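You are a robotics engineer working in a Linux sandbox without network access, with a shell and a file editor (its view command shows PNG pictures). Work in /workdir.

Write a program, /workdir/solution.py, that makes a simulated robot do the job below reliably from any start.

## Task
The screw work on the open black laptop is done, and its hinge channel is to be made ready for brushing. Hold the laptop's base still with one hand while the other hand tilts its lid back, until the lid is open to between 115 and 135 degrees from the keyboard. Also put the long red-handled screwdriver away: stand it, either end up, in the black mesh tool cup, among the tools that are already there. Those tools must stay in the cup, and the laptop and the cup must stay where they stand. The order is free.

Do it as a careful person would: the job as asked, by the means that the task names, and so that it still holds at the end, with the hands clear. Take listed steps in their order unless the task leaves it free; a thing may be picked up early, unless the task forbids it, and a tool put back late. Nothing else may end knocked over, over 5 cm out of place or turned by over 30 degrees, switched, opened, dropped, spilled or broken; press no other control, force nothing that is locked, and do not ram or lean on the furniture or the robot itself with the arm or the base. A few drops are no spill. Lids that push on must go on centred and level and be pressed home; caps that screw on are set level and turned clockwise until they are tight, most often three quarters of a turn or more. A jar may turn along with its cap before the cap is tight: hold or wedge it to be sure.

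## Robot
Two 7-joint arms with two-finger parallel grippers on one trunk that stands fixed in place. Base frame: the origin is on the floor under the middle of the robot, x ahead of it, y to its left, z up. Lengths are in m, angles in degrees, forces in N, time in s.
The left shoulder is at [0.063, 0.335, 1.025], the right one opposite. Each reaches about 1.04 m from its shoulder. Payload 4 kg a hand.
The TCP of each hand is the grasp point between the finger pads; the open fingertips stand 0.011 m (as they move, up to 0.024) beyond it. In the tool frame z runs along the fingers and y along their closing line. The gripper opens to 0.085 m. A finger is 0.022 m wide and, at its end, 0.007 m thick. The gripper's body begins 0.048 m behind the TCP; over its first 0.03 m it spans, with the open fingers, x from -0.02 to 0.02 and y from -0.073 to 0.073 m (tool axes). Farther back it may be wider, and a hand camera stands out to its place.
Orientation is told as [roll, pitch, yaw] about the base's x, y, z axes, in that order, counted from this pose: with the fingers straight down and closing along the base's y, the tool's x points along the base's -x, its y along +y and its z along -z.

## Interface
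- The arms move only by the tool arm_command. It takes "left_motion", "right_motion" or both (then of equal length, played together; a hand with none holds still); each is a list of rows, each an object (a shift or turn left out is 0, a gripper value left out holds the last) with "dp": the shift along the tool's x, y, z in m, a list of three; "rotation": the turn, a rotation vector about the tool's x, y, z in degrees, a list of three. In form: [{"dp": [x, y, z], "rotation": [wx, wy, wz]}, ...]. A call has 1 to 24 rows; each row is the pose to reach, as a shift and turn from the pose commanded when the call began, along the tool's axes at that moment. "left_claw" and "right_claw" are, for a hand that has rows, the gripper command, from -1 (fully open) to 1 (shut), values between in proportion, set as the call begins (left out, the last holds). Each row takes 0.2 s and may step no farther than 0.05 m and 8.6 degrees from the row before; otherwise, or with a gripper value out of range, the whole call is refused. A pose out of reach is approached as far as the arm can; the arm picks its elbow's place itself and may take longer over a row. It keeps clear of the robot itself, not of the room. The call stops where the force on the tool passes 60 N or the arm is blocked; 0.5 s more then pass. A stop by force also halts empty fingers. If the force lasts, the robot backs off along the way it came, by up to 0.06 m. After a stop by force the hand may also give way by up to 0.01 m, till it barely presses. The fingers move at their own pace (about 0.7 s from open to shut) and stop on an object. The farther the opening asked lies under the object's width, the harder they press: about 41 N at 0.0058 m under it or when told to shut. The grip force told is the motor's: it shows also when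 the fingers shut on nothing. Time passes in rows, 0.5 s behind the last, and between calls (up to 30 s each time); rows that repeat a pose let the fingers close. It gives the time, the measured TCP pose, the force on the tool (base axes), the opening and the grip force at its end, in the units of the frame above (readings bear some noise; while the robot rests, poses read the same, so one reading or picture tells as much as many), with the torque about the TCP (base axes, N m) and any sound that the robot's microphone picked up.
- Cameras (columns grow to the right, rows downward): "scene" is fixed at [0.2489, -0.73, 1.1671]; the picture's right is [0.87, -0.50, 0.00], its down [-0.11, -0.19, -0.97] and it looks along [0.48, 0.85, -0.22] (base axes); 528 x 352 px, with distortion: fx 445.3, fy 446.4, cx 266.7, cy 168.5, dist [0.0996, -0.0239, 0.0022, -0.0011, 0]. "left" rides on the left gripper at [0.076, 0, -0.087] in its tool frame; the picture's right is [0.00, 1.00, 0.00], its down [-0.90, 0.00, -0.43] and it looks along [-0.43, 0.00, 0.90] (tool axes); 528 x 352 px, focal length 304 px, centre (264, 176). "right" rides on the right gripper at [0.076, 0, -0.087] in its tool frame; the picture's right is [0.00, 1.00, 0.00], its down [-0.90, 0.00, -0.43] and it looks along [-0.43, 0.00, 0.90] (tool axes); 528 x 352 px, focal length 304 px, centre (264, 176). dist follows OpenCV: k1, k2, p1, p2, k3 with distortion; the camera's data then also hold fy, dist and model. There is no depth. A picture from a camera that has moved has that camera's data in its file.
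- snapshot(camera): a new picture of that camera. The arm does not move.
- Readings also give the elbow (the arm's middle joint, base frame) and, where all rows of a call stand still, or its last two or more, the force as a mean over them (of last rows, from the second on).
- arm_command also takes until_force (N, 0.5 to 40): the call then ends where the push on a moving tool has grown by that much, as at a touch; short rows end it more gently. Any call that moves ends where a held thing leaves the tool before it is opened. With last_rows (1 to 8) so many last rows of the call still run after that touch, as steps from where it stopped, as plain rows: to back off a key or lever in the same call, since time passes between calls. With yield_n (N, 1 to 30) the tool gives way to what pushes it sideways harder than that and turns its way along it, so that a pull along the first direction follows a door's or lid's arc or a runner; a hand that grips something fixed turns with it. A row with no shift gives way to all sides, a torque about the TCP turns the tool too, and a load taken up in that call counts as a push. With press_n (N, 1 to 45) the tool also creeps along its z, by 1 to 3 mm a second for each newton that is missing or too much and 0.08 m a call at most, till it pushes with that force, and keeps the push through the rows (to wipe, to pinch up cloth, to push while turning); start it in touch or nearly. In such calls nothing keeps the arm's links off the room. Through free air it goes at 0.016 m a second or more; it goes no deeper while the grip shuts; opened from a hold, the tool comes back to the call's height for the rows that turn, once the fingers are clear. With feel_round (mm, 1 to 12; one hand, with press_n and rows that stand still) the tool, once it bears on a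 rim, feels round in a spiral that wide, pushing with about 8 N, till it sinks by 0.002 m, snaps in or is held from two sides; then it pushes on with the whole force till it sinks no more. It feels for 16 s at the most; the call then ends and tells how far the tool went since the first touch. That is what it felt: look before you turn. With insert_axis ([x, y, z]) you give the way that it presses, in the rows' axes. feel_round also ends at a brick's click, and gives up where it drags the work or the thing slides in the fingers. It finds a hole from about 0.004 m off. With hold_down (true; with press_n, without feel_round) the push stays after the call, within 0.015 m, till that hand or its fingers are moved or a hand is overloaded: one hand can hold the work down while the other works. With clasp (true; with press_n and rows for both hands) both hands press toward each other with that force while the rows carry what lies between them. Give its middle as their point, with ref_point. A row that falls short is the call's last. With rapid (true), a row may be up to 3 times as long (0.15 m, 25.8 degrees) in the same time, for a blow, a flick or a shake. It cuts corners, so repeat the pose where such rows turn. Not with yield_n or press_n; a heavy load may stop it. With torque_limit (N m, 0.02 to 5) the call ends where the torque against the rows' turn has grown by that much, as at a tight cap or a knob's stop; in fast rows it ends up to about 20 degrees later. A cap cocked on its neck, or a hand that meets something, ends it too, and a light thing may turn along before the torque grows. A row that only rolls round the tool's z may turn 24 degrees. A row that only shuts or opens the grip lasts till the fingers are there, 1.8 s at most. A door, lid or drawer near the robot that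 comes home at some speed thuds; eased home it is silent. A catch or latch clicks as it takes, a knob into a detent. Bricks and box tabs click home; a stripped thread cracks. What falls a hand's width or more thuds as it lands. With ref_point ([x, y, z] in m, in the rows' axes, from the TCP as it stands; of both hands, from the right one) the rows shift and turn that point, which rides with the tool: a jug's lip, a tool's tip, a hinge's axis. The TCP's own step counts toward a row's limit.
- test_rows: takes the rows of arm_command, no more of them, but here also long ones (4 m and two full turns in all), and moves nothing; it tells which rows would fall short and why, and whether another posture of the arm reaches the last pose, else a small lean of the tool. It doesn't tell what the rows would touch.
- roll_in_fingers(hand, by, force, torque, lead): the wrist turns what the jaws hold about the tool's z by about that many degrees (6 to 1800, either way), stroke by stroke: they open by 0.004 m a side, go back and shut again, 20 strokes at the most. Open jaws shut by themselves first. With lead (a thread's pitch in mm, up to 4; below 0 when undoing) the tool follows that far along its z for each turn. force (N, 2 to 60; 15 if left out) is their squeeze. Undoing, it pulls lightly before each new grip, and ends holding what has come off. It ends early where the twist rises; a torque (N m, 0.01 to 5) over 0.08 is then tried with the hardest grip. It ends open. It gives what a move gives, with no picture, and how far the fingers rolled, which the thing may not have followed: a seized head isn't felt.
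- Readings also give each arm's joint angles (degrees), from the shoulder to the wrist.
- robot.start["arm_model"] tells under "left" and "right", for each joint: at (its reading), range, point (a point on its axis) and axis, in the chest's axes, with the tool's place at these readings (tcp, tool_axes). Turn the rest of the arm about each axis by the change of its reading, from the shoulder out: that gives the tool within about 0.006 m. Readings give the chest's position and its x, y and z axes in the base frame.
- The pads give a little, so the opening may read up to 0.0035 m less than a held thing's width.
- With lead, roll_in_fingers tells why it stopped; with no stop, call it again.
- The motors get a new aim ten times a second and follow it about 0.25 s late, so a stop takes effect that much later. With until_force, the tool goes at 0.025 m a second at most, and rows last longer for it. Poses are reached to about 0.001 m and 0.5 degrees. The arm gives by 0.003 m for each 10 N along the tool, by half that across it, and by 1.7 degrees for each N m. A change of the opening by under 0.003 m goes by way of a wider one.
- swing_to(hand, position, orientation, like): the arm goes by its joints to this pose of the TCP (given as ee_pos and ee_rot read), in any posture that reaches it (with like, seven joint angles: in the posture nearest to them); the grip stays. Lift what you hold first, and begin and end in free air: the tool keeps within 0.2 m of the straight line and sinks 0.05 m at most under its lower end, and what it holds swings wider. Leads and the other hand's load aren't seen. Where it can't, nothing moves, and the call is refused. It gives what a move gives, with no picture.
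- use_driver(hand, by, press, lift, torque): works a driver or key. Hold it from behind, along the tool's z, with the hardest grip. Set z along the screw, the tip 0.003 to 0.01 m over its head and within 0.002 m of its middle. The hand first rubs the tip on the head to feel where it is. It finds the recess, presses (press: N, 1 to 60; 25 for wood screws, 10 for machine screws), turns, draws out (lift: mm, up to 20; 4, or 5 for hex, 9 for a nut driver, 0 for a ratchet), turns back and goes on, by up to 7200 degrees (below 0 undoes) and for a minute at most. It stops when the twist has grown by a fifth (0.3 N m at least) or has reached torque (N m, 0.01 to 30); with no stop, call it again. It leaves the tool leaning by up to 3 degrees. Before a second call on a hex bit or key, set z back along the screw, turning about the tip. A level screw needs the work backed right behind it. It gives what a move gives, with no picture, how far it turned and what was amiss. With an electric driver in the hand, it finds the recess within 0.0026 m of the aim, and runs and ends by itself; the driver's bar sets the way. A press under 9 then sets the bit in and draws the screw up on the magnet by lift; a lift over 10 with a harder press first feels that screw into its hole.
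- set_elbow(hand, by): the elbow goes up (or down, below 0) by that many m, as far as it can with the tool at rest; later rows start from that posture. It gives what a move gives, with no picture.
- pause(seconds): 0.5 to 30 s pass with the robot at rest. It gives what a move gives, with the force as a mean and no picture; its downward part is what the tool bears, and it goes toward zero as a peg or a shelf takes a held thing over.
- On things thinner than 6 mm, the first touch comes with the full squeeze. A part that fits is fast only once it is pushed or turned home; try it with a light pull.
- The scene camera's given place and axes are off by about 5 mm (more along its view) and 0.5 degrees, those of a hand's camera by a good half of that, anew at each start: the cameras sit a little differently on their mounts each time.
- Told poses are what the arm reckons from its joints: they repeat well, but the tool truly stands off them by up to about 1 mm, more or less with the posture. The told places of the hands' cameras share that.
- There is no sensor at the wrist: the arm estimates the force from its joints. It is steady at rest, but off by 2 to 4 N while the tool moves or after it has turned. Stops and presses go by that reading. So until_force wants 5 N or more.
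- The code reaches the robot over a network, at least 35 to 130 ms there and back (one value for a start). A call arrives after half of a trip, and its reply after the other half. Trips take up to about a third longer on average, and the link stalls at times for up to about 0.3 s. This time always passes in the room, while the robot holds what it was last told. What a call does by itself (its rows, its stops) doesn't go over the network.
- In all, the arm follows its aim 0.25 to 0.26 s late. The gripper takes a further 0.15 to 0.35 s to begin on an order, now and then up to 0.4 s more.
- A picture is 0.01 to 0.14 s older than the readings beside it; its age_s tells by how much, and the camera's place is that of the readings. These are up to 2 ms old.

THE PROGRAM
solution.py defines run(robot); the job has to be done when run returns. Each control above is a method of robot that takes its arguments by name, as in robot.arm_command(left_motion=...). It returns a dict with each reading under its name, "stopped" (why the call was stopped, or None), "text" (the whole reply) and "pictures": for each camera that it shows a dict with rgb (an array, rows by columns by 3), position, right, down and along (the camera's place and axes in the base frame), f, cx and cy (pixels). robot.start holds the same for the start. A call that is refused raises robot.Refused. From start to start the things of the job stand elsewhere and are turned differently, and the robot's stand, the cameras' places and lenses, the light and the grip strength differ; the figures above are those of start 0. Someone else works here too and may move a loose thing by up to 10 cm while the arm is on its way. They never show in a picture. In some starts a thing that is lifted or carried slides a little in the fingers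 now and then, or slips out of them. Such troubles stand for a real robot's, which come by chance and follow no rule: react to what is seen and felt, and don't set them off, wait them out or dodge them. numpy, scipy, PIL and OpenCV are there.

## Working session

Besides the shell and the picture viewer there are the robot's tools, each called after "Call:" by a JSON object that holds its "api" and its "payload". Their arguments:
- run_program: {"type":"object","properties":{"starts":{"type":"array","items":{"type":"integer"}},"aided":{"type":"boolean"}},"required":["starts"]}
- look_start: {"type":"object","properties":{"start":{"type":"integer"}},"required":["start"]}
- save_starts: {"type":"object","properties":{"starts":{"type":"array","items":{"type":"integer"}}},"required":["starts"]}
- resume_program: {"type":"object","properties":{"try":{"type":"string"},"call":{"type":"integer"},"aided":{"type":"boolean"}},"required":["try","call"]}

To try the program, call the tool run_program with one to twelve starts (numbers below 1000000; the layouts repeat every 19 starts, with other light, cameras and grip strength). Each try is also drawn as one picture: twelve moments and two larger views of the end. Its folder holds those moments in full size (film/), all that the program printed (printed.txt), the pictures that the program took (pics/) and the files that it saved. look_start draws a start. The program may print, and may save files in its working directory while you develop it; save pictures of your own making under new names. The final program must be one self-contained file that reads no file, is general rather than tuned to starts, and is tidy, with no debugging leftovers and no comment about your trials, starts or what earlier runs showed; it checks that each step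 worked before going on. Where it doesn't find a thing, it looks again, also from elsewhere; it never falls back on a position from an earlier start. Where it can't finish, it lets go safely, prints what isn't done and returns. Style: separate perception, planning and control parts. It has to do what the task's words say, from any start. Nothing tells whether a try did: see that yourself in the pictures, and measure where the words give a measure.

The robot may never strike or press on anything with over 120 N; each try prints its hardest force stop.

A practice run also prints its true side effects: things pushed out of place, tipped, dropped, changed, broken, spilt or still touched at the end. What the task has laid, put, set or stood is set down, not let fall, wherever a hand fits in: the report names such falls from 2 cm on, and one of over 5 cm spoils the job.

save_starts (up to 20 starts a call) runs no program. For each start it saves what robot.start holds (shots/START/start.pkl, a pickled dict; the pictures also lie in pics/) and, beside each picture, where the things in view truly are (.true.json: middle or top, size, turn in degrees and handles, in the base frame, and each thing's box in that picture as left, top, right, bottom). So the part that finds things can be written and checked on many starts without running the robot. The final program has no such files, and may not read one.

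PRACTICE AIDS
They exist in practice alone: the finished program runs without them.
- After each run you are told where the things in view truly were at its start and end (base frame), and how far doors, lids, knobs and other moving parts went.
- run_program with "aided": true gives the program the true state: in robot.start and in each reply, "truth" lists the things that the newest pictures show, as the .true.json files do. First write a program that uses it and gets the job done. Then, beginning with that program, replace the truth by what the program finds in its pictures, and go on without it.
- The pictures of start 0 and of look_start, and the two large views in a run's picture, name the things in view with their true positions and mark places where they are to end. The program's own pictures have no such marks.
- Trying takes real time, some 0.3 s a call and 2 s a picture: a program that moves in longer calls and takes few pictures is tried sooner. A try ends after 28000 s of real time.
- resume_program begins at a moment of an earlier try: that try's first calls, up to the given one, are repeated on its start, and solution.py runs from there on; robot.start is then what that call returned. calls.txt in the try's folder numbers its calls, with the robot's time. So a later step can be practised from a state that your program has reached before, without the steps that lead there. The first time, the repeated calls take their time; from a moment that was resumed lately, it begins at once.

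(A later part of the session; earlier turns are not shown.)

```bash
cd /workdir; cat src/a_head* src/b_perception*
```

```text
"""Tilt the open laptop's lid back and stand the red screwdriver in the mesh tool cup.

The right hand presses on the palm rest while the left pushes the lid's top frame along its arc.
Then the right hand takes the screwdriver by the shaft and stands it in the free part of the cup,
while the left hand's camera watches. It goes in handle down, which keeps its weight below the rim.
Units: m, degrees, N; base frame unless noted.
"""
from dataclasses import dataclass
from itertools import combinations, product

import cv2
import numpy as np
from scipy.ndimage import map_coordinates
from scipy.optimize import least_squares
from scipy.spatial.transform import Rotation

# ======================================================================================
# Geometry and the shapes of the things
# ======================================================================================

UP = np.array([0.0, 0.0, 1.0])


def unit(v):
    v = np.asarray(v, float)
    return v / np.linalg.norm(v, axis=-1, keepdims=True)


def sin(angle):
    return np.sin(np.radians(angle))


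def cos(angle):
    return np.cos(np.radians(angle))


def level(heading):
    """The level unit vector with this heading."""
    return np.array([cos(heading), sin(heading), 0.0])


def heading_of(v):
    return np.degrees(np.arctan2(v[1], v[0]))


def wrap(angle, around=0.0):
    return (angle - around + 180.0) % 360.0 - 180.0 + around


def turn(axis, angle):
    return Rotation.from_rotvec(unit(axis) * angle, degrees=True).as_matrix()


def frame(first, second):
    """Axes with x along first and y toward second."""
    third = unit(np.cross(first, second))
    return np.column_stack([first, np.cross(third, first), third])


def corners(xs, ys, zs):
    return np.array(list(product(xs, ys, zs)), float)


def disc(radius, step):
    """A level grid of offsets within this radius."""
    span = np.arange(-radius, radius + step / 2, step)
    offsets = corners(span, span, [0.0])
    return offsets[np.linalg.norm(offsets, axis=1) <= radius]


def rings(origin, axis, profile, count=32):
    """Points on circles round an axis; profile lists (distance along it, radius)."""
    first = unit(np.cross(axis, np.eye(3)[np.argmin(np.abs(axis))]))
    angles = np.arange(count)[:, None] * 360.0 / count
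    circle = cos(angles) * first + sin(angles) * np.cross(axis, first)
    return np.vstack([origin + s * axis + r * circle for s, r in profile])


def box_distance(points, low, high):
    """Distance of points from an axis-aligned box, below zero inside it."""
    beyond = np.maximum(np.subtract(low, points), np.subtract(points, high))
    return np.linalg.norm(np.maximum(beyond, 0), axis=-1) + np.minimum(beyond.max(axis=-1), 0)


@dataclass
class Laptop:
    """Own axes: x from the palm rest to the hinge, y to the user's left, z up from the bench."""
    foot: np.ndarray
    heading: float
    angle: float

    HALF_DEPTH, HALF_WIDTH, HEIGHT = 0.103, 0.1515, 0.018
    CHANNEL_FRONT, CHANNEL_HALF_WIDTH = 0.078, 0.101
    PIVOT = np.array([0.108, 0.0, 0.020])
    LID_LOW, LID_HIGH = (0.001, -0.150, 0.012), (0.008, 0.150, 0.209)
    PALM_REST = np.array([-0.072, -0.088, HEIGHT])

    @property
    def axes(self):
        return turn(UP, self.heading)

    def place(self, points):
        return self.foot + points @ self.axes.T

    def lid_axes(self, angle):
        """Axes of the lid at its pivot: x through it to its back, z toward its top edge."""
        return self.axes @ turn([0, 1, 0], angle - 90.0)

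    def base_parts(self):
        heights = (0.0, self.HEIGHT)
        parts = [corners((-self.HALF_DEPTH, self.CHANNEL_FRONT), (-self.HALF_WIDTH, self.HALF_WIDTH), heights)]
        for side in (-1, 1):
            ear = (side * self.CHANNEL_HALF_WIDTH, side * self.HALF_WIDTH)
            parts.append(corners((self.CHANNEL_FRONT, self.HALF_DEPTH), ear, heights))
        return [self.place(part) for part in parts]

    def lid_part(self):
        return self.place(self.PIVOT) + corners(*zip(self.LID_LOW, self.LID_HIGH)) @ self.lid_axes(self.angle).T

    def distance(self, points):
        half = np.array([self.HALF_DEPTH, self.HALF_WIDTH, self.HEIGHT])
        base = box_distance((points - self.foot) @ self.axes, -half, half)
        in_lid = (points - self.place(self.PIVOT)) @ self.lid_axes(self.angle)
        return np.minimum(base, box_distance(in_lid, self.LID_LOW, self.LID_HIGH))


@dataclass
class Cup:
    """Once it was seen from above: the heading toward which its tools lean, and the freest spots of its floor."""
    foot: np.ndarray
    crowd: float = None
    spots: list = None

    RIM_RADIUS, WALL_RADIUS = 0.0443, 0.0413
    HEIGHT, FLOOR, TOOLS_HEIGHT = 0.101, 0.004, 0.158

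    def parts(self):
        wall = [(0.001, self.WALL_RADIUS), (self.HEIGHT - 0.004, self.WALL_RADIUS)]
        rim = [(self.HEIGHT - 0.003, self.RIM_RADIUS), (self.HEIGHT - 0.001, self.RIM_RADIUS)]
        return [rings(self.foot, UP, profile, 48) for profile in (wall, rim)]

    def contains(self, point):
        offset = point - self.foot
        return np.linalg.norm(offset[:2]) < self.RIM_RADIUS + 0.01 and offset[2] < self.HEIGHT

    def distance(self, points):
        """Distance from the cup and from the bunch of tools that sticks out of it."""
        def cylinder(foot, radius, low, high):
            offset = points - foot
            flat = np.stack([np.linalg.norm(offset[..., :2], axis=-1), offset[..., 2]], axis=-1)
            return box_distance(flat, (-radius, low), (radius, high))

        body = cylinder(self.foot, self.RIM_RADIUS, 0.0, self.HEIGHT)
        if self.crowd is None:
            return np.minimum(body, cylinder(self.foot, 0.065, self.HEIGHT, self.TOOLS_HEIGHT))
        bunch = [cylinder(self.foot + 0.046 * level(self.crowd + spread), 0.011, self.HEIGHT, self.TOOLS_HEIGHT - lower)
                 for spread, lower in ((-40, 0.02), (-18, 0.0), (18, 0.0), (40, 0.02))]
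        return np.min([body, *bunch], axis=0)


@dataclass
class Driver:
    """The screwdriver: butt is the handle's free end, axis points from there to the tip."""
    butt: np.ndarray
    axis: np.ndarray

    LENGTH, HANDLE, RADIUS, SHAFT_RADIUS = 0.209, 0.1085, 0.0095, 0.003
    BODY = np.array([(0.0, 0.0045), (0.002, 0.0072), (0.006, 0.0092), (0.014, 0.0104), (0.07, 0.0104), (0.088, 0.0072)])
    COLLAR = np.array([(0.088, 0.0072), (0.099, 0.0084), (0.105, 0.0075), (HANDLE, 0.005)])

    def at(self, distance):
        return self.butt + distance * self.axis

    @property
    def tip(self):
        return self.at(self.LENGTH)

    @property
    def middle(self):
        """Middle of the handle."""
        return self.at(self.HANDLE / 2)

    @property
    def stands(self):
        """Whether it stands or leans, rather than lies."""
        return abs(self.axis[2]) > sin(25)

    @property
    def low_end(self):
        return self.butt if self.axis[2] > 0 else self.tip

    def lying_on(self, height):
        return Driver(np.append(self.butt[:2], height + self.RADIUS), level(heading_of(self.axis)))

    def relative_to(self, pose):
        return Driver((self.butt - pose.position) @ pose.axes, self.axis @ pose.axes)

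    def carried_by(self, pose):
        return Driver(pose.place(self.butt), pose.axes @ self.axis)

    def parts(self, girth=1.0):
        return [rings(self.butt, self.axis, profile * (1.0, girth), 16) for profile in (self.BODY, self.COLLAR)]


@dataclass
class Pose:
    """Place and axes of a tool."""
    position: np.ndarray
    axes: np.ndarray

    CAMERA_ON_FAR_SIDE = np.diag([1.0, -1.0, -1.0])

    @classmethod
    def of(cls, position, heading, pitch=0.0, roll=0.0):
        """Fingers down, camera toward heading; pitch raises the fingers that way; roll tips their closing line."""
        rotation = Rotation.from_euler("ZXY", [heading, roll, -pitch], degrees=True)
        return cls(np.asarray(position, float), rotation.as_matrix() @ cls.CAMERA_ON_FAR_SIDE)

    def angles(self):
        rotation = Rotation.from_matrix(self.axes @ self.CAMERA_ON_FAR_SIDE)
        heading, roll, pitch = rotation.as_euler("ZXY", degrees=True)
        return np.array([heading, -pitch, roll])

    def place(self, points):
        return self.position + np.asarray(points) @ self.axes.T

    def shifted(self, shift):
        return Pose(self.position + shift, self.axes)

    def with_point_at(self, point, target):
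        """The same axes, placed so that this point of the tool lies at target."""
        return Pose(target - self.axes @ point, self.axes)


# ======================================================================================
# Perception
# ======================================================================================

CAMERA_PLACE = np.array([0.0763, 0.0, -0.0875])
CAMERA_AXES = turn([0, 1, 0], -25.5) @ turn(UP, 90.0)   # right, down and along, in the tool frame
# Convex pieces of one fully open finger as the hand's camera sees it (tool frame).
FINGER_PIECES = [np.array(piece) / 1000 for piece in (
    [(12, 48.1, 4.8), (12, 40.6, 4.8), (-6.1, 42.6, 10.5), (-9.5, 42.6, 8.8), (-10.9, 42.6, 6.1),
     (-10.8, 42.6, -26.9), (12, 48, -28.2)],
    [(8, 50.8, 2.1), (8, 53.3, 1.8), (8, 54.7, -3), (8, 54.6, -25.4), (-6, 45.4, -29.3), (1, 46, -3.9)],
    [(13, 50.7, -30.2), (13, 58.7, -38), (13, 71.2, -42.3), (1, 68.5, -51), (-11, 33.1, -44.6),
     (-11, 46.1, -27.3), (8, 47.3, -25.1)])]
OPEN_FINGERS = [piece * (1, side, 1) for piece in FINGER_PIECES for side in (-1, 1)]
MAP_STEP = 0.004
MAP_X, MAP_Y = np.arange(0.30, 1.05, MAP_STEP), np.arange(-0.70, 0.60, MAP_STEP)


class View:
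    """A hand camera's picture, with layers that show dark things and red things."""

    def __init__(self, picture, mount_error=None):
        """With mount_error (shift in the tool frame, roll) the camera is corrected and open fingers are masked."""
        self.position = np.array(picture["position"], float)
        self.axes = np.column_stack([picture["right"], picture["down"], picture["along"]])
        self.tool = tool = Pose(self.position, self.axes @ CAMERA_AXES.T).with_point_at(CAMERA_PLACE, self.position)
        self.focal, self.centre = picture["f"], np.array([picture["cx"], picture["cy"]]) - 0.5
        rgb = cv2.GaussianBlur(np.asarray(picture["rgb"], np.float32), (0, 0), 0.7)
        self.rgb = rgb / max(np.percentile(rgb[..., 0], 90), 30.0)
        red, green, blue = np.moveaxis(self.rgb, -1, 0)
        pure_red = (red > 0.15) & (red > 2.2 * green) & (green - blue < 0.16 * red) & (red > 1.6 * blue)
        self.layers = {
            "pure red": cv2.morphologyEx(pure_red.astype(np.float32), cv2.MORPH_CLOSE, np.ones((5, 5))),
            "dark": np.clip(1.0 - red, 0.15, 1.0),
            "red": cv2.morphologyEx(red - np.maximum(green, blue), cv2.MORPH_CLOSE, np.ones((5, 5))),
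            "edges": np.hypot(*np.gradient(self.rgb.max(axis=-1))),
        }
        self.hidden = np.zeros(red.shape, np.uint8)
        if mount_error is not None:
            self.position = self.position + tool.axes @ mount_error[:3]
            self.axes = self.axes @ turn(UP, mount_error[3])
            for piece in OPEN_FINGERS:
                cv2.fillConvexPoly(self.hidden, cv2.convexHull(self.project(tool.place(piece)).astype(np.int32)), 1)
            self.hidden = cv2.dilate(self.hidden, np.ones((9, 9)))

    def project(self, points):
        local = (points - self.position) @ self.axes
        return self.centre + self.focal * local[..., :2] / np.maximum(local[..., 2:], 0.02)

    def rays(self, pixels):
        flat = (np.asarray(pixels, float) - self.centre) / self.focal
        return unit(np.concatenate([flat, np.ones_like(flat[..., :1])], axis=-1) @ self.axes.T)

    def on_plane(self, pixels, point, normal):
        rays = self.rays(pixels)
        return self.position + rays * (((point - self.position) @ normal) / (rays @ normal))[..., None]

    def sample(self, layer, pixels):
        """The layer's values at these pixels; NaN where they are hidden or off the picture."""
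        where = [pixels[..., 1], pixels[..., 0]]
        values = map_coordinates(self.layers[layer], where, order=1, cval=np.nan)
        return np.where(map_coordinates(self.hidden, where, order=0) > 0, np.nan, values)

    def align(self, seen, known):
        """Turns the camera so that what it saw at the first point appears at the second."""
        turned = Rotation.align_vectors(known - self.position, seen - self.position)[0]
        self.axes = turned.as_matrix() @ self.axes

    def darkness(self, points):
        """From 0 where the points show the bench to 1 where they show something black."""
        return np.clip((self.sample("dark", self.project(points)) - 0.35) / 0.25, 0.0, 1.0)

    def red_patches(self):
        """Pixels of each red patch."""
        mask = (self.layers["pure red"] * (self.hidden == 0)).astype(np.uint8)
        count, labels, stats, _ = cv2.connectedComponentsWithStats(mask)
        return [np.argwhere(labels == k)[:, ::-1].astype(float)
                for k in range(1, count) if stats[k, cv2.CC_STAT_AREA] >= 60]


class Outline:
    """Evenly spaced points on the outline of a set of convex parts in a view, with outward normals."""

    def __init__(self, view, parts, spacing=3.0):
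        self.view = view
        pixels = [view.project(part).astype(np.float32) for part in parts]
        hulls = [cv2.convexHull(p, returnPoints=False)[:, 0] for p in pixels]
        flat, offsets = np.vstack(pixels), np.cumsum([0] + [len(p) for p in pixels])
        pieces = []
        for k, hull in enumerate(hulls):
            start, end = hull + offsets[k], np.roll(hull, -1) + offsets[k]
            lengths = np.linalg.norm(flat[end] - flat[start], axis=1)
            ends = np.cumsum(lengths)
            arc = np.arange(spacing / 2, ends[-1], max(spacing, ends[-1] / 600))
            edge = np.searchsorted(ends, arc)
            share = 1.0 - (ends[edge] - arc) / lengths[edge]
            start, end = start[edge], end[edge]
            points = flat[start] + share[:, None] * (flat[end] - flat[start])
            normals = unit(flat[end] - flat[start])[:, ::-1] * (1, -1)
            normals *= np.sign(np.sum(normals * (points - pixels[k].mean(axis=0)), axis=1))[:, None]
            others = [pixels[j][hulls[j]] for j in range(len(parts)) if j != k]
            free = np.array([all(cv2.pointPolygonTest(other, tuple(map(float, p)), False) < 0 for other in others)
                             for p in points + 2.0 * normals], bool)
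            pieces.append([a[free] for a in (start, end, share, points, normals)])
        self.start, self.end, self.share, self.points, self.normals = map(np.concatenate, zip(*pieces))

    def find_edges(self, layer, reach):
        """For each point, how far out along its normal the layer drops most steeply, and by how much."""
        steps = np.arange(-reach - 1.0, reach + 1.01, 0.5)
        profiles = self.view.sample(layer, self.points[:, None] + self.normals[:, None] * steps[:, None])
< truncated lines 345-348 >
...1.0 - 0.3 * (steps / reach) ** 2), axis=1)
        strength = drops[np.arange(len(best)), best]
        weights = np.maximum(drops - 0.6 * strength[:, None], 0) * (np.abs(steps - steps[best, None]) <= 2.0)
        offset = weights @ steps / np.maximum(weights.sum(axis=1), 1e-9)
        return offset, np.where(seen, strength, np.nan)

    def shift(self, parts):
        """How far each point moves out along its normal when the parts take this place."""
        flat = self.view.project(np.vstack(parts))
        points = flat[self.start] + self.share[:, None] * (flat[self.end] - flat[self.start])
        return np.sum((points - self.points) * self.normals, axis=1)


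EDGE_STRENGTH = 0.05


def edge_support(views, parts_in, layer):
    """Share of the visible outline that lies on an edge; little of it being visible counts against it."""
    hits, seen, total = 0.0, 0, 0
    for view in views:
        offset, strength = Outline(view, parts_in(view)).find_edges(layer, 4.0)
        hits += np.sum(np.exp(-(offset / 1.6) ** 2)[strength > EDGE_STRENGTH])
        seen, total = seen + np.isfinite(strength).sum(), total + len(strength)
    return hits / max(seen, 0.3 * total, 1)


def fit_outline(views, shape, spreads, layer, reaches=(10, 6, 4, 3, 3)):
    """Parameters x, near zero within spreads, that lay the outline of shape(x, view) on the pictures' edges."""
    spreads = np.asarray(spreads, float)
    x = np.zeros(len(spreads))
    for reach in reaches:
        outlines = [Outline(view, shape(x, view)) for view in views]
        edges = [outline.find_edges(layer, reach) for outline in outlines]

        def residuals(scaled):
            rows = [scaled]
            for outline, (offset, strength) in zip(outlines, edges):
                miss = (outline.shift(shape(scaled * spreads, outline.view)) - offset)[strength > EDGE_STRENGTH]
                rows.append(0.5 * miss / (1.0 + (miss / (0.35 * reach)) ** 2) ** 0.4)
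            return np.concatenate(rows)

        x = least_squares(residuals, x / spreads, max_nfev=12).x * spreads
    return x, edge_support(views, lambda view: shape(x, view), layer)


def measure_mount(view):
    """How the camera sits off its told place on the hand, from where the open fingers appear; None if unclear."""
    def fingers(error):
        roll = turn(view.axes[:, 2], -error[3])
        eye = view.position + view.tool.axes @ error[:3]
        return [view.position + (view.tool.place(piece) - eye) @ roll.T for piece in OPEN_FINGERS]

    def best_across(forward):
        """The best match, and its error, among the cameras that sit this much farther along their view."""
        error = np.append(forward * CAMERA_AXES[:, 2], 0.0)
        shifts = corners(np.arange(-30, 31), np.arange(-30, 31), [0])[:, :2]
        outline = Outline(view, fingers(error), 6.0)
        inner, outer = (view.sample("dark", outline.points + side * outline.normals + shifts[:, None])
                        for side in (-2.0, 2.0))
        score = np.nansum(inner - outer, axis=1)
        depth = -CAMERA_PLACE @ CAMERA_AXES[:, 2] - forward
        across = CAMERA_AXES[:, :2] @ shifts[np.argmax(score)] * depth / view.focal
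        return score.max(), error - np.append(across, 0.0)

    rough = max(map(best_across, np.arange(-0.015, 0.016, 0.002)), key=lambda match: match[0])[1]
    x, support = fit_outline([view], lambda x, _: fingers(rough + x), [0.003] * 3 + [0.3], "dark", (5, 4, 3))
    print("DBG mount", np.round(rough + x, 4), round(support, 2))
    return rough + x if support > 0.45 else None


def dark_maps(views, height, stride=1):
    """Each view's darkness, laid out on the level plane at this height."""
    xs, ys = np.meshgrid(MAP_X[::stride], MAP_Y[::stride], indexing="ij")
    points = np.stack([xs, ys, np.full_like(xs, height)], axis=-1)
    return np.array([view.darkness(points) for view in views])


def common_dark(views, height):
    """What all views that see a place on this plane show as dark; one half where none sees it."""
    return np.nan_to_num(np.fmin.reduce(dark_maps(views, height)), nan=0.5).astype(np.float32)


def pattern_match(dark, pattern, heading=0.0):
    """Mean darkness in the first of the pattern's two regions less that in the second, at each place of the map."""
    span = np.arange(-55, 56) * MAP_STEP
    xs, ys = np.meshgrid(span, span, indexing="ij")
    inside, outside = pattern(xs * cos(heading) + ys * sin(heading), ys * cos(heading) - xs * sin(heading))
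    kernel = (inside / inside.sum() - outside / outside.sum()).astype(np.float32)
    return cv2.filter2D(dark - 0.5, -1, kernel, borderType=cv2.BORDER_CONSTANT)


def map_peak(score, height):
    i, j = np.unravel_index(np.argmax(score), score.shape)
    return np.array([MAP_X[i], MAP_Y[j], height])


def find_bench_height(views):
    """The height of the plane on which the views agree best, or None."""
    def agreement(height):
        scores = []
        for first, second in combinations(dark_maps(views, height, 2), 2):
            both = np.isfinite(first + second)
            if both.sum() > 800 and min(first[both].std(), second[both].std()) > 0.1:
                scores.append(np.corrcoef(first[both], second[both])[0, 1])
        return np.mean(scores) if scores else 0.0

    score, height = max((agreement(height), height) for height in np.arange(0.60, 0.93, 0.008))
    return height if score > 0.4 else None


def fit_laptop(views, guess, height_spread):
    """The laptop near guess, with its lid's angle measured anew, or None."""
    def moved(x):
        return Laptop(guess.foot + x[:3], guess.heading + x[3], guess.angle)

    x, support = fit_outline(views, lambda x, _: moved(x).base_parts(), [0.01, 0.01, height_spread, 3.0], "dark")
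    if support < 0.5:
        return None
    base = moved(x)

    def lid(angle):
        return [Laptop(base.foot, base.heading, angle).lid_part()]

    rough = max(np.arange(50.0, 150.0), key=lambda angle: edge_support(views, lambda _: lid(angle), "dark"))
    x, support = fit_outline(views, lambda x, _: lid(rough + x[0]), [3.0], "dark", (4, 3))
    return Laptop(base.foot, base.heading, rough + x[0]) if support > 0.3 else None


def find_laptop(views, bench, height_spread):
    """The open laptop: a black base with bench round it and in its hinge channel."""
    def pattern(x, y):
        beyond = np.maximum(-Laptop.HALF_DEPTH - x, np.abs(y) - Laptop.HALF_WIDTH)
        channel = (np.abs(x - 0.094) < 0.010) & (np.abs(y) < Laptop.CHANNEL_HALF_WIDTH - 0.008)
        before_hinge = x < Laptop.CHANNEL_FRONT - 0.004
        inside = (beyond < -0.004) & (beyond > -0.03) & before_hinge
        return inside, (beyond > 0.004) & (beyond < 0.018) & before_hinge | channel

    dark = common_dark(views, bench + Laptop.HEIGHT)
    scores = {heading: pattern_match(dark, pattern, heading) for heading in range(-72, 73, 4)}
    heading = max(scores, key=lambda h: scores[h].max())
    if scores[heading].max() < 0.55:
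        return None
    return fit_laptop(views, Laptop(map_peak(scores[heading], bench), heading, 90.0), height_spread)


def fit_cup(views, guess):
    """The cup near guess (or None) and how well it fits."""
    def moved(x):
        return Cup(guess.foot + (x[0], x[1], 0.0))

    x, support = fit_outline(views, lambda x, _: moved(x).parts(), [0.01, 0.01], "dark")
    return (moved(x) if support > 0.45 else None), support


def find_cup(views, bench):
    """The mesh cup: a black floor with bench round it, and a black ring at the height of its rim."""
    def floor(x, y):
        radius = np.hypot(x, y)
        return radius < Cup.WALL_RADIUS - 0.004, np.abs(radius - Cup.RIM_RADIUS - 0.012) < 0.006

    def rim(x, y):
        radius = np.hypot(x, y)
        return np.abs(radius - Cup.RIM_RADIUS + 0.002) < 0.003, np.abs(radius - Cup.RIM_RADIUS - 0.010) < 0.005

    score = (pattern_match(common_dark(views, bench), floor)
             + pattern_match(common_dark(views, bench + Cup.HEIGHT), rim))
    fits = []
    for _ in range(4):
        foot = map_peak(score, bench)
        fits.append(fit_cup(views, Cup(foot)))
        score[np.hypot(MAP_X[:, None] - foot[0], MAP_Y - foot[1]) < 0.04] = -np.inf
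    return max(fits, key=lambda fit: fit[1])[0]


def colourfulness(view, points):
    """At these points in the cup, once the colour cast is taken out by the cup's own black."""
    columns, rows = view.project(points).T
    rgb = np.column_stack([map_coordinates(channel, [rows, columns], order=1) for channel in view.rgb.transpose(2, 0, 1)])
    brightness = rgb.max(axis=1)
    black = np.median(rgb[brightness <= np.percentile(brightness, 40)], axis=0) + 0.01
    return np.ptp(rgb * black.mean() / black, axis=1)


def find_crowd(view, cup):
    """The heading toward which the coloured tools lean, from a view straight down into the cup."""
    offsets = disc(0.034, 0.002)
    tools = offsets[colourfulness(view, cup.foot + Cup.HEIGHT * UP + offsets) > 0.15]
    return heading_of(tools.mean(axis=0)) if len(tools) > 20 else None


def find_free_spots(view, cup, crowd):
    """Places for the handle on the cup's floor, freest first, from a view straight down: bare floor is plain grey."""
    offsets = disc(0.038, 0.001)
    floor = cup.foot + Cup.FLOOR * UP + offsets
    signs = colourfulness(view, floor), np.nan_to_num(view.sample("edges", view.project(floor)), nan=1.0)
    clutter = sum(np.clip(sign / 0.06 - 0.3, 0.0, 1.0) for sign in signs)
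    spots = [radius * level(crowd + away) for radius in (0.016, 0.022, 0.028) for away in range(86, 275, 4)]
    spots.sort(key=lambda spot: clutter[np.linalg.norm(offsets - spot, axis=1) < Driver.RADIUS + 0.003].mean())
    chosen = []
    for spot in spots:
        if all(np.linalg.norm(spot - other) > 0.012 for other in chosen):
            chosen.append(spot)
    return chosen[:3]


def long_ends(points):
    """The two ends of an elongated cloud of points, and its width."""
    middle = points.mean(axis=0)
    directions = np.linalg.svd(points - middle, full_matrices=False)[2]
    along, across = ((points - middle) @ directions[:2].T).T
    return middle + np.outer([along.min(), along.max()], directions[0]), np.ptp(across)


def spot_handle(views, bench):
    """Rough ends of the red handle where it lies on the bench, or None."""
    found = []
    for view in views:
        for patch in view.red_patches():
            ends, width = long_ends(view.on_plane(patch, (bench + Driver.RADIUS) * UP, UP))
            length = np.linalg.norm(ends[1] - ends[0])
            if 0.06 < length < 0.16 and 2.4 * width < length:
                found.append((abs(length - Driver.HANDLE), ends))
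    return min(found, key=lambda item: item[0])[1] if found else None


def fit_driver(views, guess, normal, slack):
    """The screwdriver near guess, which is known along normal to within slack, and how well it fits."""
    side = unit(np.cross(guess.axis, normal))
    normal = np.cross(side, guess.axis)

    def moved(x):
        axis = unit(guess.axis + x[3] * side + x[4] * normal)
        middle = guess.middle + x[0] * guess.axis + x[1] * side + x[2] * normal
        return Driver(middle - axis * Driver.HANDLE / 2, axis)

    spreads = [0.01, 0.01, slack, 0.15, slack / Driver.HANDLE, 0.05]
    x, support = fit_outline(views, lambda x, _: moved(x).parts(1.0 + x[5]), spreads, "red", (8, 5, 3, 3))
    return moved(x), support


def driver_between(butt, collar):
    axis = unit(collar - butt)
    return Driver((butt + collar - axis * Driver.HANDLE) / 2, axis)


def triangulate(views, pixels):
    """The point nearest to the rays through these pixels, and how far it is from them."""
    across = [np.eye(3) - np.outer(ray, ray) for ray in (view.rays(p) for view, p in zip(views, pixels))]
    point = np.linalg.lstsq(sum(across), sum(a @ view.position for a, view in zip(across, views)), rcond=None)[0]
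    return point, max(np.linalg.norm(a @ (point - view.position)) for a, view in zip(across, views))


def find_driver(views, bench):
    """The screwdriver in any pose, from two or more views, or None. The handle's waist tells its ends apart."""
    fits = []
    for pair in combinations(views, 2):
        for first, second in product(*([long_ends(patch)[0] for patch in view.red_patches()] for view in pair)):
            for other in (second, second[::-1]):
                (a, miss_a), (b, miss_b) = (triangulate(pair, pixels) for pixels in zip(first, other))
                if max(miss_a, miss_b) < 0.015 and 0.07 < np.linalg.norm(a - b) < 0.14:
                    normal = unit(pair[0].position - a)
                    fits += [fit_driver(views, driver_between(*ends), normal, 0.015) for ends in ((a, b), (b, a))]
    fits = [fit for fit in fits if fit[0].low_end[2] > bench - 0.025]
    driver, support = max(fits, key=lambda fit: fit[1], default=(None, 0.0))
    return driver if support > 0.5 else None


def shaft_contrast(view, collar, axes):
    """For each axis, how clearly (0 to 1) this view shows both edges of a shaft that starts at collar."""
    points = collar + np.linspace(0.02, 0.095, 16)[:, None] * axes[:, None]
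    side = Driver.SHAFT_RADIUS * unit(np.cross(points - view.position, axes[:, None]))
    edges = np.minimum(*(view.sample("edges", view.project(points + k * side)) for k in (-1, 1)))
    return np.nan_to_num(np.minimum(edges / 0.08, 1.0)).mean(axis=1)


def find_standing_driver(views, cup):
    """The screwdriver where it stands handle down in the cup, from oblique views into it, or None."""
    points = cup.foot + disc(Cup.WALL_RADIUS - 0.004, 0.001) + (Cup.FLOOR + Driver.HANDLE - 0.01) * UP
    red = points[np.min([view.sample("pure red", view.project(points)) for view in views], axis=0) > 0.5]
    if len(red) < 40:
        return None
    axes = unit(UP + disc(0.7, 0.02))
    fits = []
    for collar in np.median(red, axis=0) + disc(0.004, 0.002):
        contrast = np.mean([shaft_contrast(view, collar, axes) for view in views], axis=0)
        fits.append((contrast.max(), collar, axes[np.argmax(contrast)]))
    contrast, collar, axis = max(fits, key=lambda fit: fit[0])
    print("DBG standing", len(red), round(contrast, 2))
    return Driver(collar - (Driver.HANDLE - 0.01) * axis, axis) if contrast > 0.5 else None


def find_held_driver(view, tool, expected):
    """The screwdriver between the fingers of the hand at tool, seen from its side, or None."""
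    closing_line, guesses = tool.axes[:, 1], [expected]
    for patch in view.red_patches():
        ends = long_ends(view.on_plane(patch, tool.position, closing_line))[0]
        collar, butt = sorted(ends, key=lambda end: np.linalg.norm(end - tool.position))
        if np.linalg.norm(collar - tool.position) < 0.11 and 0.07 < np.linalg.norm(collar - butt) < 0.14:
            guesses.append(driver_between(butt, collar))
    driver, support = max((fit_driver([view], guess, closing_line, 0.0003) for guess in guesses), key=lambda fit: fit[1])
    return driver if support > 0.45 else None
```

```bash
cd /workdir; cat src/c_planning.py src/d_control.py
```

```text
# ======================================================================================
# Planning
# ======================================================================================

FULL_OPENING = 0.0853
FINGER_HALF_WIDTH, FINGER_THICKNESS = 0.011, 0.007
LOOK_HEIGHT = 0.39      # a camera this far over the bench keeps its fingers over everything on it
TRAVEL_HEIGHT = 0.30    # the same for the TCP
HOVER = 0.045           # the last look before a grasp is from this far back
GRASP_OPENING = 0.026
CARRY_ROOM = 0.04       # kept between what is carried and everything else
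ENTRY = 0.15            # the handle arrives this far over the cup's floor
LID_GOAL = 125.5
LID_PUSH_RADIUS = 0.197


def fingertip_length(opening):
    """How far the fingertips stand beyond the TCP."""
    return np.interp(opening, [0.0, 0.022, 0.05, FULL_OPENING], [0.024, 0.0237, 0.0208, 0.011])


def fingertip_corners(opening):
    outer = opening / 2 + FINGER_THICKNESS
    return corners((-FINGER_HALF_WIDTH, FINGER_HALF_WIDTH), (-outer, outer), [fingertip_length(opening)])


def hand_spheres(opening):
    """Middles (tool frame) and radii of spheres that cover the hand, its camera and the wrist."""
    half = opening / 2
    spheres = [(0, 0, -0.095, 0.040), (0, 0, -0.14, 0.045), (0, 0, -0.20, 0.047), (0, 0, -0.26, 0.047),
               (0, 0, -0.31, 0.055), (0.085, 0, -0.10, 0.025), (-0.045, 0, -0.105, 0.028)]
    for side in (-1, 1):
        spheres += [(0, side * (half + 0.004), -0.002, 0.012), (0, side * (half + 0.008), -0.022, 0.014),
                    (0, side * (half + 0.012), -0.042, 0.018), (0, side * 0.047, -0.068, 0.021),
                    (0.06, side * 0.025, -0.16, 0.025)]
    spheres = np.array(spheres)
    return spheres[:, :3], spheres[:, 3]


@dataclass
class Scene:
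    """What is known of the bench."""
    bench: float = None
    laptop: Laptop = None
    cup: Cup = None

    def distance(self, points):
        things = [thing.distance(points) for thing in (self.laptop, self.cup) if thing is not None]
        return np.min([points[..., 2] - self.bench, *things], axis=0)

    def clearance(self, pose, opening):
        middles, radii = hand_spheres(opening)
        return np.min(self.distance(pose.place(middles)) - radii)


class Workspace:
    """Where one arm reaches, and paths through it that keep the last joint in range."""

    FOLDED, COMFORT = 0.40, 0.965     # limits of stretch
    BEND, TWIST = 106.0, 150.0

    def __init__(self, model, chest_position, chest_axes):
        shoulder, elbow, wrist = np.array(model["point"])[[1, 3, 5]]
        self.shoulder = np.array(chest_position) + shoulder @ np.array(chest_axes)
        self.span = np.linalg.norm(elbow - shoulder) + np.linalg.norm(wrist - elbow)
        self.hand_length = np.linalg.norm(model["tcp"] - wrist)
        self.roll_sense = -np.sign(np.dot(model["axis"][6], model["tool_axes"][2]))

    def bearing(self, position):
        return heading_of(position - self.shoulder)

    def to_wrist(self, pose):
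        return pose.place([0, 0, -self.hand_length]) - self.shoulder

    def stretch(self, pose):
        """The wrist's distance from the shoulder, as a share of the most that it can be."""
        return np.linalg.norm(self.to_wrist(pose)) / self.span

    def bend(self, pose):
        """About how far the wrist has to bend; a bent elbow takes over some of it."""
        elbow_share = 0.8 * np.arccos(min(self.stretch(pose), 1.0))
        return np.degrees(np.arccos(unit(self.to_wrist(pose)) @ pose.axes[:, 2]) - elbow_share)

    def reaches(self, pose):
        return self.stretch(pose) <= self.COMFORT and self.bend(pose) <= self.BEND

    def twist(self, pose):
        """About how far the last joint stands from the middle of its range."""
        return abs(wrap(pose.angles()[0] - self.bearing(pose.position)))

    def eased(self, pose):
        """The pose, leant about its TCP toward the shoulder as far as is needed to reach it."""
        for _ in range(30):
            if self.reaches(pose):
                break
            pose = Pose(pose.position, turn(np.cross(pose.axes[:, 2], pose.position - self.shoulder), 2.0) @ pose.axes)
        return pose

    def coordinates(self, pose, last_joint=0.0):
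        heading, pitch, roll = pose.angles()
        heading = wrap(heading, self.bearing(pose.position) + self.roll_sense * last_joint)
        return np.append(pose.position, [heading, pitch, roll])

    def path(self, start, last_joint, goals, step, turn_step):
        """Poses from start through the goals, at most step and turn_step apart."""
        poses, here = [], self.coordinates(start, last_joint)
        for there in map(self.coordinates, goals):
            change = there - here
            count = int(max(np.linalg.norm(change[:3]) / step, np.linalg.norm(change[3:]) / turn_step)) + 1
            poses += [Pose.of(c[:3], *c[3:]) for c in np.linspace(here, there, count + 1)[1:]]
            here = there
        return poses

    def look_pose(self, eye, target, heading):
        """Aims the camera at target from eye, or from as near as the arm reaches; the picture's top is at heading."""
        for _ in range(20):
            along = unit(target - eye)
            right = unit(np.cross(along, level(heading)))
            axes = np.column_stack([right, np.cross(along, right), along]) @ CAMERA_AXES.T
            pose = Pose(eye - axes @ CAMERA_PLACE, axes)
            if self.stretch(pose) > self.COMFORT:
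                eye = eye - 0.02 * level(self.bearing(eye))
            elif self.stretch(pose) < self.FOLDED:
                eye = eye + 0.02 * UP
            else:
                break
        return pose


def plan_hold(laptop, space):
    """The pose in which shut fingers touch the palm rest, leaning toward their shoulder."""
    spot = laptop.place(Laptop.PALM_REST)
    for pitch in range(16, 41, 4):
        pose = Pose.of(spot, space.bearing(spot), pitch).with_point_at([-FINGER_HALF_WIDTH, 0, fingertip_length(0)], spot)
        if space.reaches(pose.shifted(0.12 * UP)):
            return pose
    return None


def plan_push(laptop, angle):
    """The pose in which the leading edge of shut fingers lies on the lid's top frame at this angle."""
    spot = laptop.place(Laptop.PIVOT) + laptop.lid_axes(angle) @ [Laptop.LID_LOW[0], 0.045, LID_PUSH_RADIUS]
    return Pose.of(spot, laptop.heading, 45.0).with_point_at([FINGER_HALF_WIDTH, 0, fingertip_length(0)], spot)


@dataclass
class Grasp:
    """Fingers across the shaft, along from the butt, with the camera toward the butt unless it is flipped.

    With no spin about the shaft they come from above; pitch leans the wrist toward the tip.
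    """
    along: float
    pitch: float
    spin: float
    flipped: bool

    def pose(self, driver):
        """The fingertips go as deep as what it lies on allows."""
        across = unit(np.cross(level(0.0) if driver.stands else UP, driver.axis))
        closing_line = turn(driver.axis, self.spin) @ across
        axes = np.column_stack([-driver.axis, closing_line, np.cross(closing_line, driver.axis)])
        down, depth = (axes[:, 2], 0.016) if driver.stands else (np.cross(across, driver.axis), Driver.RADIUS - 0.001)
        axes = axes @ turn([0, 1, 0], self.pitch) @ turn(UP, 180.0 * self.flipped)
        reach = (fingertip_corners(GRASP_OPENING) @ axes.T @ down).max()
        return Pose(driver.at(self.along) - axes[:, 2] * (reach - depth) / (axes[:, 2] @ down), axes)


def plan_grasp(driver, scene, space, view):
    """The best grasp of the shaft from which the screwdriver can be stood in the cup, or None."""
    def cost(grasp):
        pose = grasp.pose(driver)
        hover = pose.shifted(-HOVER * pose.axes[:, 2])
        stretch = max(space.stretch(pose), space.stretch(hover), space.stretch(plan_lift(pose, driver, scene.cup)))
        if stretch > space.COMFORT + 0.012 or space.stretch(hover) < space.FOLDED or space.twist(pose) > space.TWIST:
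            return np.inf
        room = min(scene.clearance(p, GRASP_OPENING) for p in (pose, hover, space.eased(hover.shifted(0.10 * UP))))
        tips = pose.place(fingertip_corners(GRASP_OPENING))
        if room < 0.002 or scene.distance(tips).min() < -0.002:
            return np.inf
        if driver.stands:
            _, pitch, roll = pose.angles()
            awkward = abs(roll) / 10 + max(abs(pitch) - 80, 0)
        else:
            awkward = abs(grasp.spin) / 3 + 4 * np.mean(np.nan_to_num(view.darkness(tips)))
        return (awkward + abs(grasp.along - 0.134) / 0.015 + abs(grasp.pitch - 18) / 8 + 2 * grasp.flipped
                + max(0.012 - room, 0) / 0.003 + max(stretch - space.COMFORT, 0) / 0.006)

    spins = range(-180, 180, 15) if driver.stands else range(-12, 13, 6)
    grasps = [Grasp(*choice) for choice in product((0.134, 0.149, 0.164), range(-18, 43, 6), spins, (False, True))]
    for least, grasp in sorted(((cost(grasp), grasp) for grasp in grasps), key=lambda item: item[0])[:40]:
        if np.isfinite(least) and plan_insertion(driver.relative_to(grasp.pose(driver)), 0, scene, space):
            return grasp
    return None


def plan_lift(pose, driver, cup):
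    """The first move with the screwdriver: along its length if one end is in the cup, else back and up."""
    if cup.contains(driver.low_end):
        return pose.shifted((Cup.HEIGHT + 0.01) * np.sign(driver.axis[2]) * driver.axis)
    return pose.shifted(-HOVER * pose.axes[:, 2])


def plan_laying(held, driver, taken):
    """The pose, like the one in which it was taken, in which the held screwdriver lies like this one."""
    axes = Rotation.align_vectors(driver.axis, taken.axes @ held.axis)[0].as_matrix() @ taken.axes
    return Pose(driver.butt, axes).with_point_at(held.butt, driver.butt)


@dataclass
class Insertion:
    """seated is the hand's pose with the handle on the cup's floor; outward points up the screwdriver."""
    seated: Pose
    outward: np.ndarray

    def raised(self, distance):
        return self.seated.shifted(distance * self.outward)


def plan_insertion(held, choice, scene, space, near=None):
    """How to stand the screwdriver (held: in the tool frame) on this one of the cup's free spots, or None.

    It enters the mouth a little nearer to the middle and to the side that the other tools leave free.
    """
    cup = scene.cup
    spot = cup.foot + Cup.FLOOR * UP + cup.spots[choice]
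    outward = unit(Cup.HEIGHT * UP - 0.25 * cup.spots[choice] - 0.008 * level(cup.crowd))
    bearing = space.bearing(spot)
    prefer = bearing + 70.0 if near is None else heading_of(near.axes[:, 2])

    def insertion(finger_heading):
        axes = frame(outward, level(finger_heading)) @ frame(held.axis, UP).T
        return Insertion(Pose(spot, axes).with_point_at(held.butt, spot), outward)

    def cost(finger_heading):
        plan = insertion(finger_heading)
        poses = [plan.raised(0.03), plan.raised(ENTRY), plan.seated, plan.seated.shifted(-0.05 * plan.seated.axes[:, 2])]
        room = min(scene.clearance(pose, GRASP_OPENING) for pose in poses)
        if room < 0.0 or not all(map(space.reaches, poses)) or space.twist(plan.seated) > space.TWIST:
            return np.inf
        return abs(wrap(finger_heading - prefer)) / 20 + max(0.012 - room, 0) / 0.004

    least, finger_heading = min((cost(h), h) for h in prefer + np.arange(-130.0, 51.0, 5.0))
    return insertion(finger_heading) if np.isfinite(least) else None


def plan_carry(start, last_joint, goal, held, scene, space):
    """Poses that take the held screwdriver from start to goal, high enough to clear everything."""
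    points = np.linspace(held.butt, held.tip, 12)

    def lifted(pose):
        for _ in range(30):
            pose = space.eased(pose)
            if min(scene.clearance(pose, 0.0), scene.distance(pose.place(points)).min()) > CARRY_ROOM:
                break
            pose = pose.shifted(0.01 * UP)
        return pose

    poses = [lifted(start)]
    for pose in space.path(poses[0], last_joint, [goal], 0.04, 12.0)[:-1]:
        poses.append(lifted(pose.shifted(max(poses[-1].position[2] - 0.015 - pose.position[2], 0.0) * UP)))
    return poses + [goal]


def stands_in_cup(driver, cup):
    """Whether one end is down at the cup's floor and the screwdriver points upward."""
    low = driver.low_end
    return cup.contains(low) and low[2] < cup.foot[2] + 0.03 and abs(driver.axis[2]) > cos(40)


# ======================================================================================
# Control
# ======================================================================================

class Setback(Exception):
    """A step did not work; it may be tried again."""


class Link:
    """The robot and its latest readings."""

    def __init__(self, robot):
        self.robot, self.readings = robot, robot.start

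    def call(self, control, **arguments):
        """Runs a control and returns why it stopped, or None."""
        try:
            self.readings = getattr(self.robot, control)(**arguments)
        except self.robot.Refused as refusal:
            raise Setback(f"the robot refused {control}: {refusal}") from refusal
        return self.readings["stopped"]


class Hand:
    """One arm with its gripper and camera."""

    MAX_ROWS = 24
    TOLD_ZERO = np.diag([-1.0, 1.0, -1.0])
    ELBOW_UP = [0.0, 20.0, 0.0, 90.0, 0.0, 50.0, 0.0]

    def __init__(self, link, side):
        self.link, self.side = link, side
        start = link.robot.start
        self.space = Workspace(start["arm_model"][side], start["chest position"], start["chest axes"])
        self.mount_error = None

    def reading(self, name):
        return np.array(self.link.readings[f"{self.side}_{name}"], float)

    @property
    def pose(self):
        rotation = Rotation.from_euler("xyz", self.reading("ee_rot"), degrees=True)
        return Pose(self.reading("ee_pos"), rotation.as_matrix() @ self.TOLD_ZERO)

    @property
    def last_joint(self):
        return self.reading("joint angles")[6]

    @property
    def is_wound_up(self):
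        """Whether the shoulder has gone over into the posture in which it soon meets its limits."""
        first, second = self.reading("joint angles")[:2]
        return second < -15.0 or abs(first) > 100.0

    @property
    def is_open(self):
        return self.reading("width") > FULL_OPENING - 0.002

    @property
    def grips(self):
        return self.reading("width") > 0.0025 and self.reading("finger_force") > 8.0

    @property
    def holds_shaft(self):
        return self.grips and self.reading("width") < 0.011

    def command(self, poses, opening=None, **options):
        here = self.pose
        options[f"{self.side}_motion"] = [
            {"dp": (here.axes.T @ (pose.position - here.position)).tolist(),
             "rotation": Rotation.from_matrix(here.axes.T @ pose.axes).as_rotvec(degrees=True).tolist()}
            for pose in poses]
        if opening is not None:
            options[f"{self.side}_claw"] = float(np.clip(1.0 - 2.0 * opening / FULL_OPENING, -1.0, 1.0))
        return self.link.call("arm_command", **options)

    def is_at(self, pose):
        turned = Rotation.from_matrix(self.pose.axes.T @ pose.axes).magnitude()
        return np.linalg.norm(self.pose.position - pose.position) < 0.008 and np.degrees(turned) < 3.0

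    def move(self, *goals, step=0.035, turn_step=7.0, **options):
        """Goes through the goals as far as the arm follows; returns why it was stopped, or None."""
        poses = self.space.path(self.pose, self.last_joint, goals, step, turn_step)
        for first in range(0, len(poses), self.MAX_ROWS):
            rows = poses[first:first + self.MAX_ROWS]
            stopped = self.command(rows, **options)
            if stopped or not self.is_at(rows[-1]):
                return stopped
        return None

    def travel(self, *goals, **options):
        """A move that has to arrive."""
        for _ in range(3):
            stopped = self.move(*goals, **options)
            if stopped:
                raise Setback(f"the {self.side} hand was stopped: {stopped}")
            if self.is_at(goals[-1]):
                return
            goals = goals[np.argmin([np.linalg.norm(goal.position - self.pose.position) for goal in goals]):]
        raise Setback(f"the {self.side} hand fell short of its aim")

    def swing(self, pose):
        """Goes by the joints to this pose, high over the bench, into a posture with the elbow up."""
        orientation = Rotation.from_matrix(pose.axes @ self.TOLD_ZERO).as_euler("xyz", degrees=True)
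        stopped = self.link.call("swing_to", hand=self.side, position=pose.position.tolist(),
                                 orientation=orientation.tolist(), like=self.ELBOW_UP)
        if stopped or not self.is_at(pose):
            raise Setback(f"the {self.side} arm could not swing to its aim")

    def stay(self, rows, **options):
        return self.command([self.pose] * rows, **options)

    def rise_to(self, height, **options):
        """Straight up, if the TCP is lower than that."""
        pose = self.pose
        if pose.position[2] < height - 0.02:
            heights = np.linspace(pose.position[2], height, 5)[1:]
            self.travel(*[self.space.eased(pose.shifted((z - pose.position[2]) * UP)) for z in heights], **options)

    def look(self):
        """A view, taken once the arm has come to rest."""
        self.link.call("pause", seconds=0.5)
        picture = self.link.robot.snapshot(camera=self.side)["pictures"][self.side]
        if self.mount_error is None and self.is_open:
            self.mount_error = measure_mount(View(picture))
        return View(picture, np.zeros(4) if self.mount_error is None else self.mount_error)

    def go_to_look(self, eye, target, heading=0.0):
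        """Takes the open hand to a place high over the bench, by a swing where the straight way does not get there."""
        goal = self.space.look_pose(np.asarray(eye, float), np.asarray(target, float), heading)
        way = self.space.path(self.pose, self.last_joint, [goal], 0.10, 20.0)
        stopped = self.move(*map(self.space.eased, way), opening=FULL_OPENING)
        if stopped:
            raise Setback(f"the {self.side} hand was stopped: {stopped}")
        if not self.is_at(goal) or self.is_wound_up:
            self.swing(goal)

    def look_from(self, eye, target, heading=0.0):
        self.go_to_look(eye, target, heading)
        return self.look()
```

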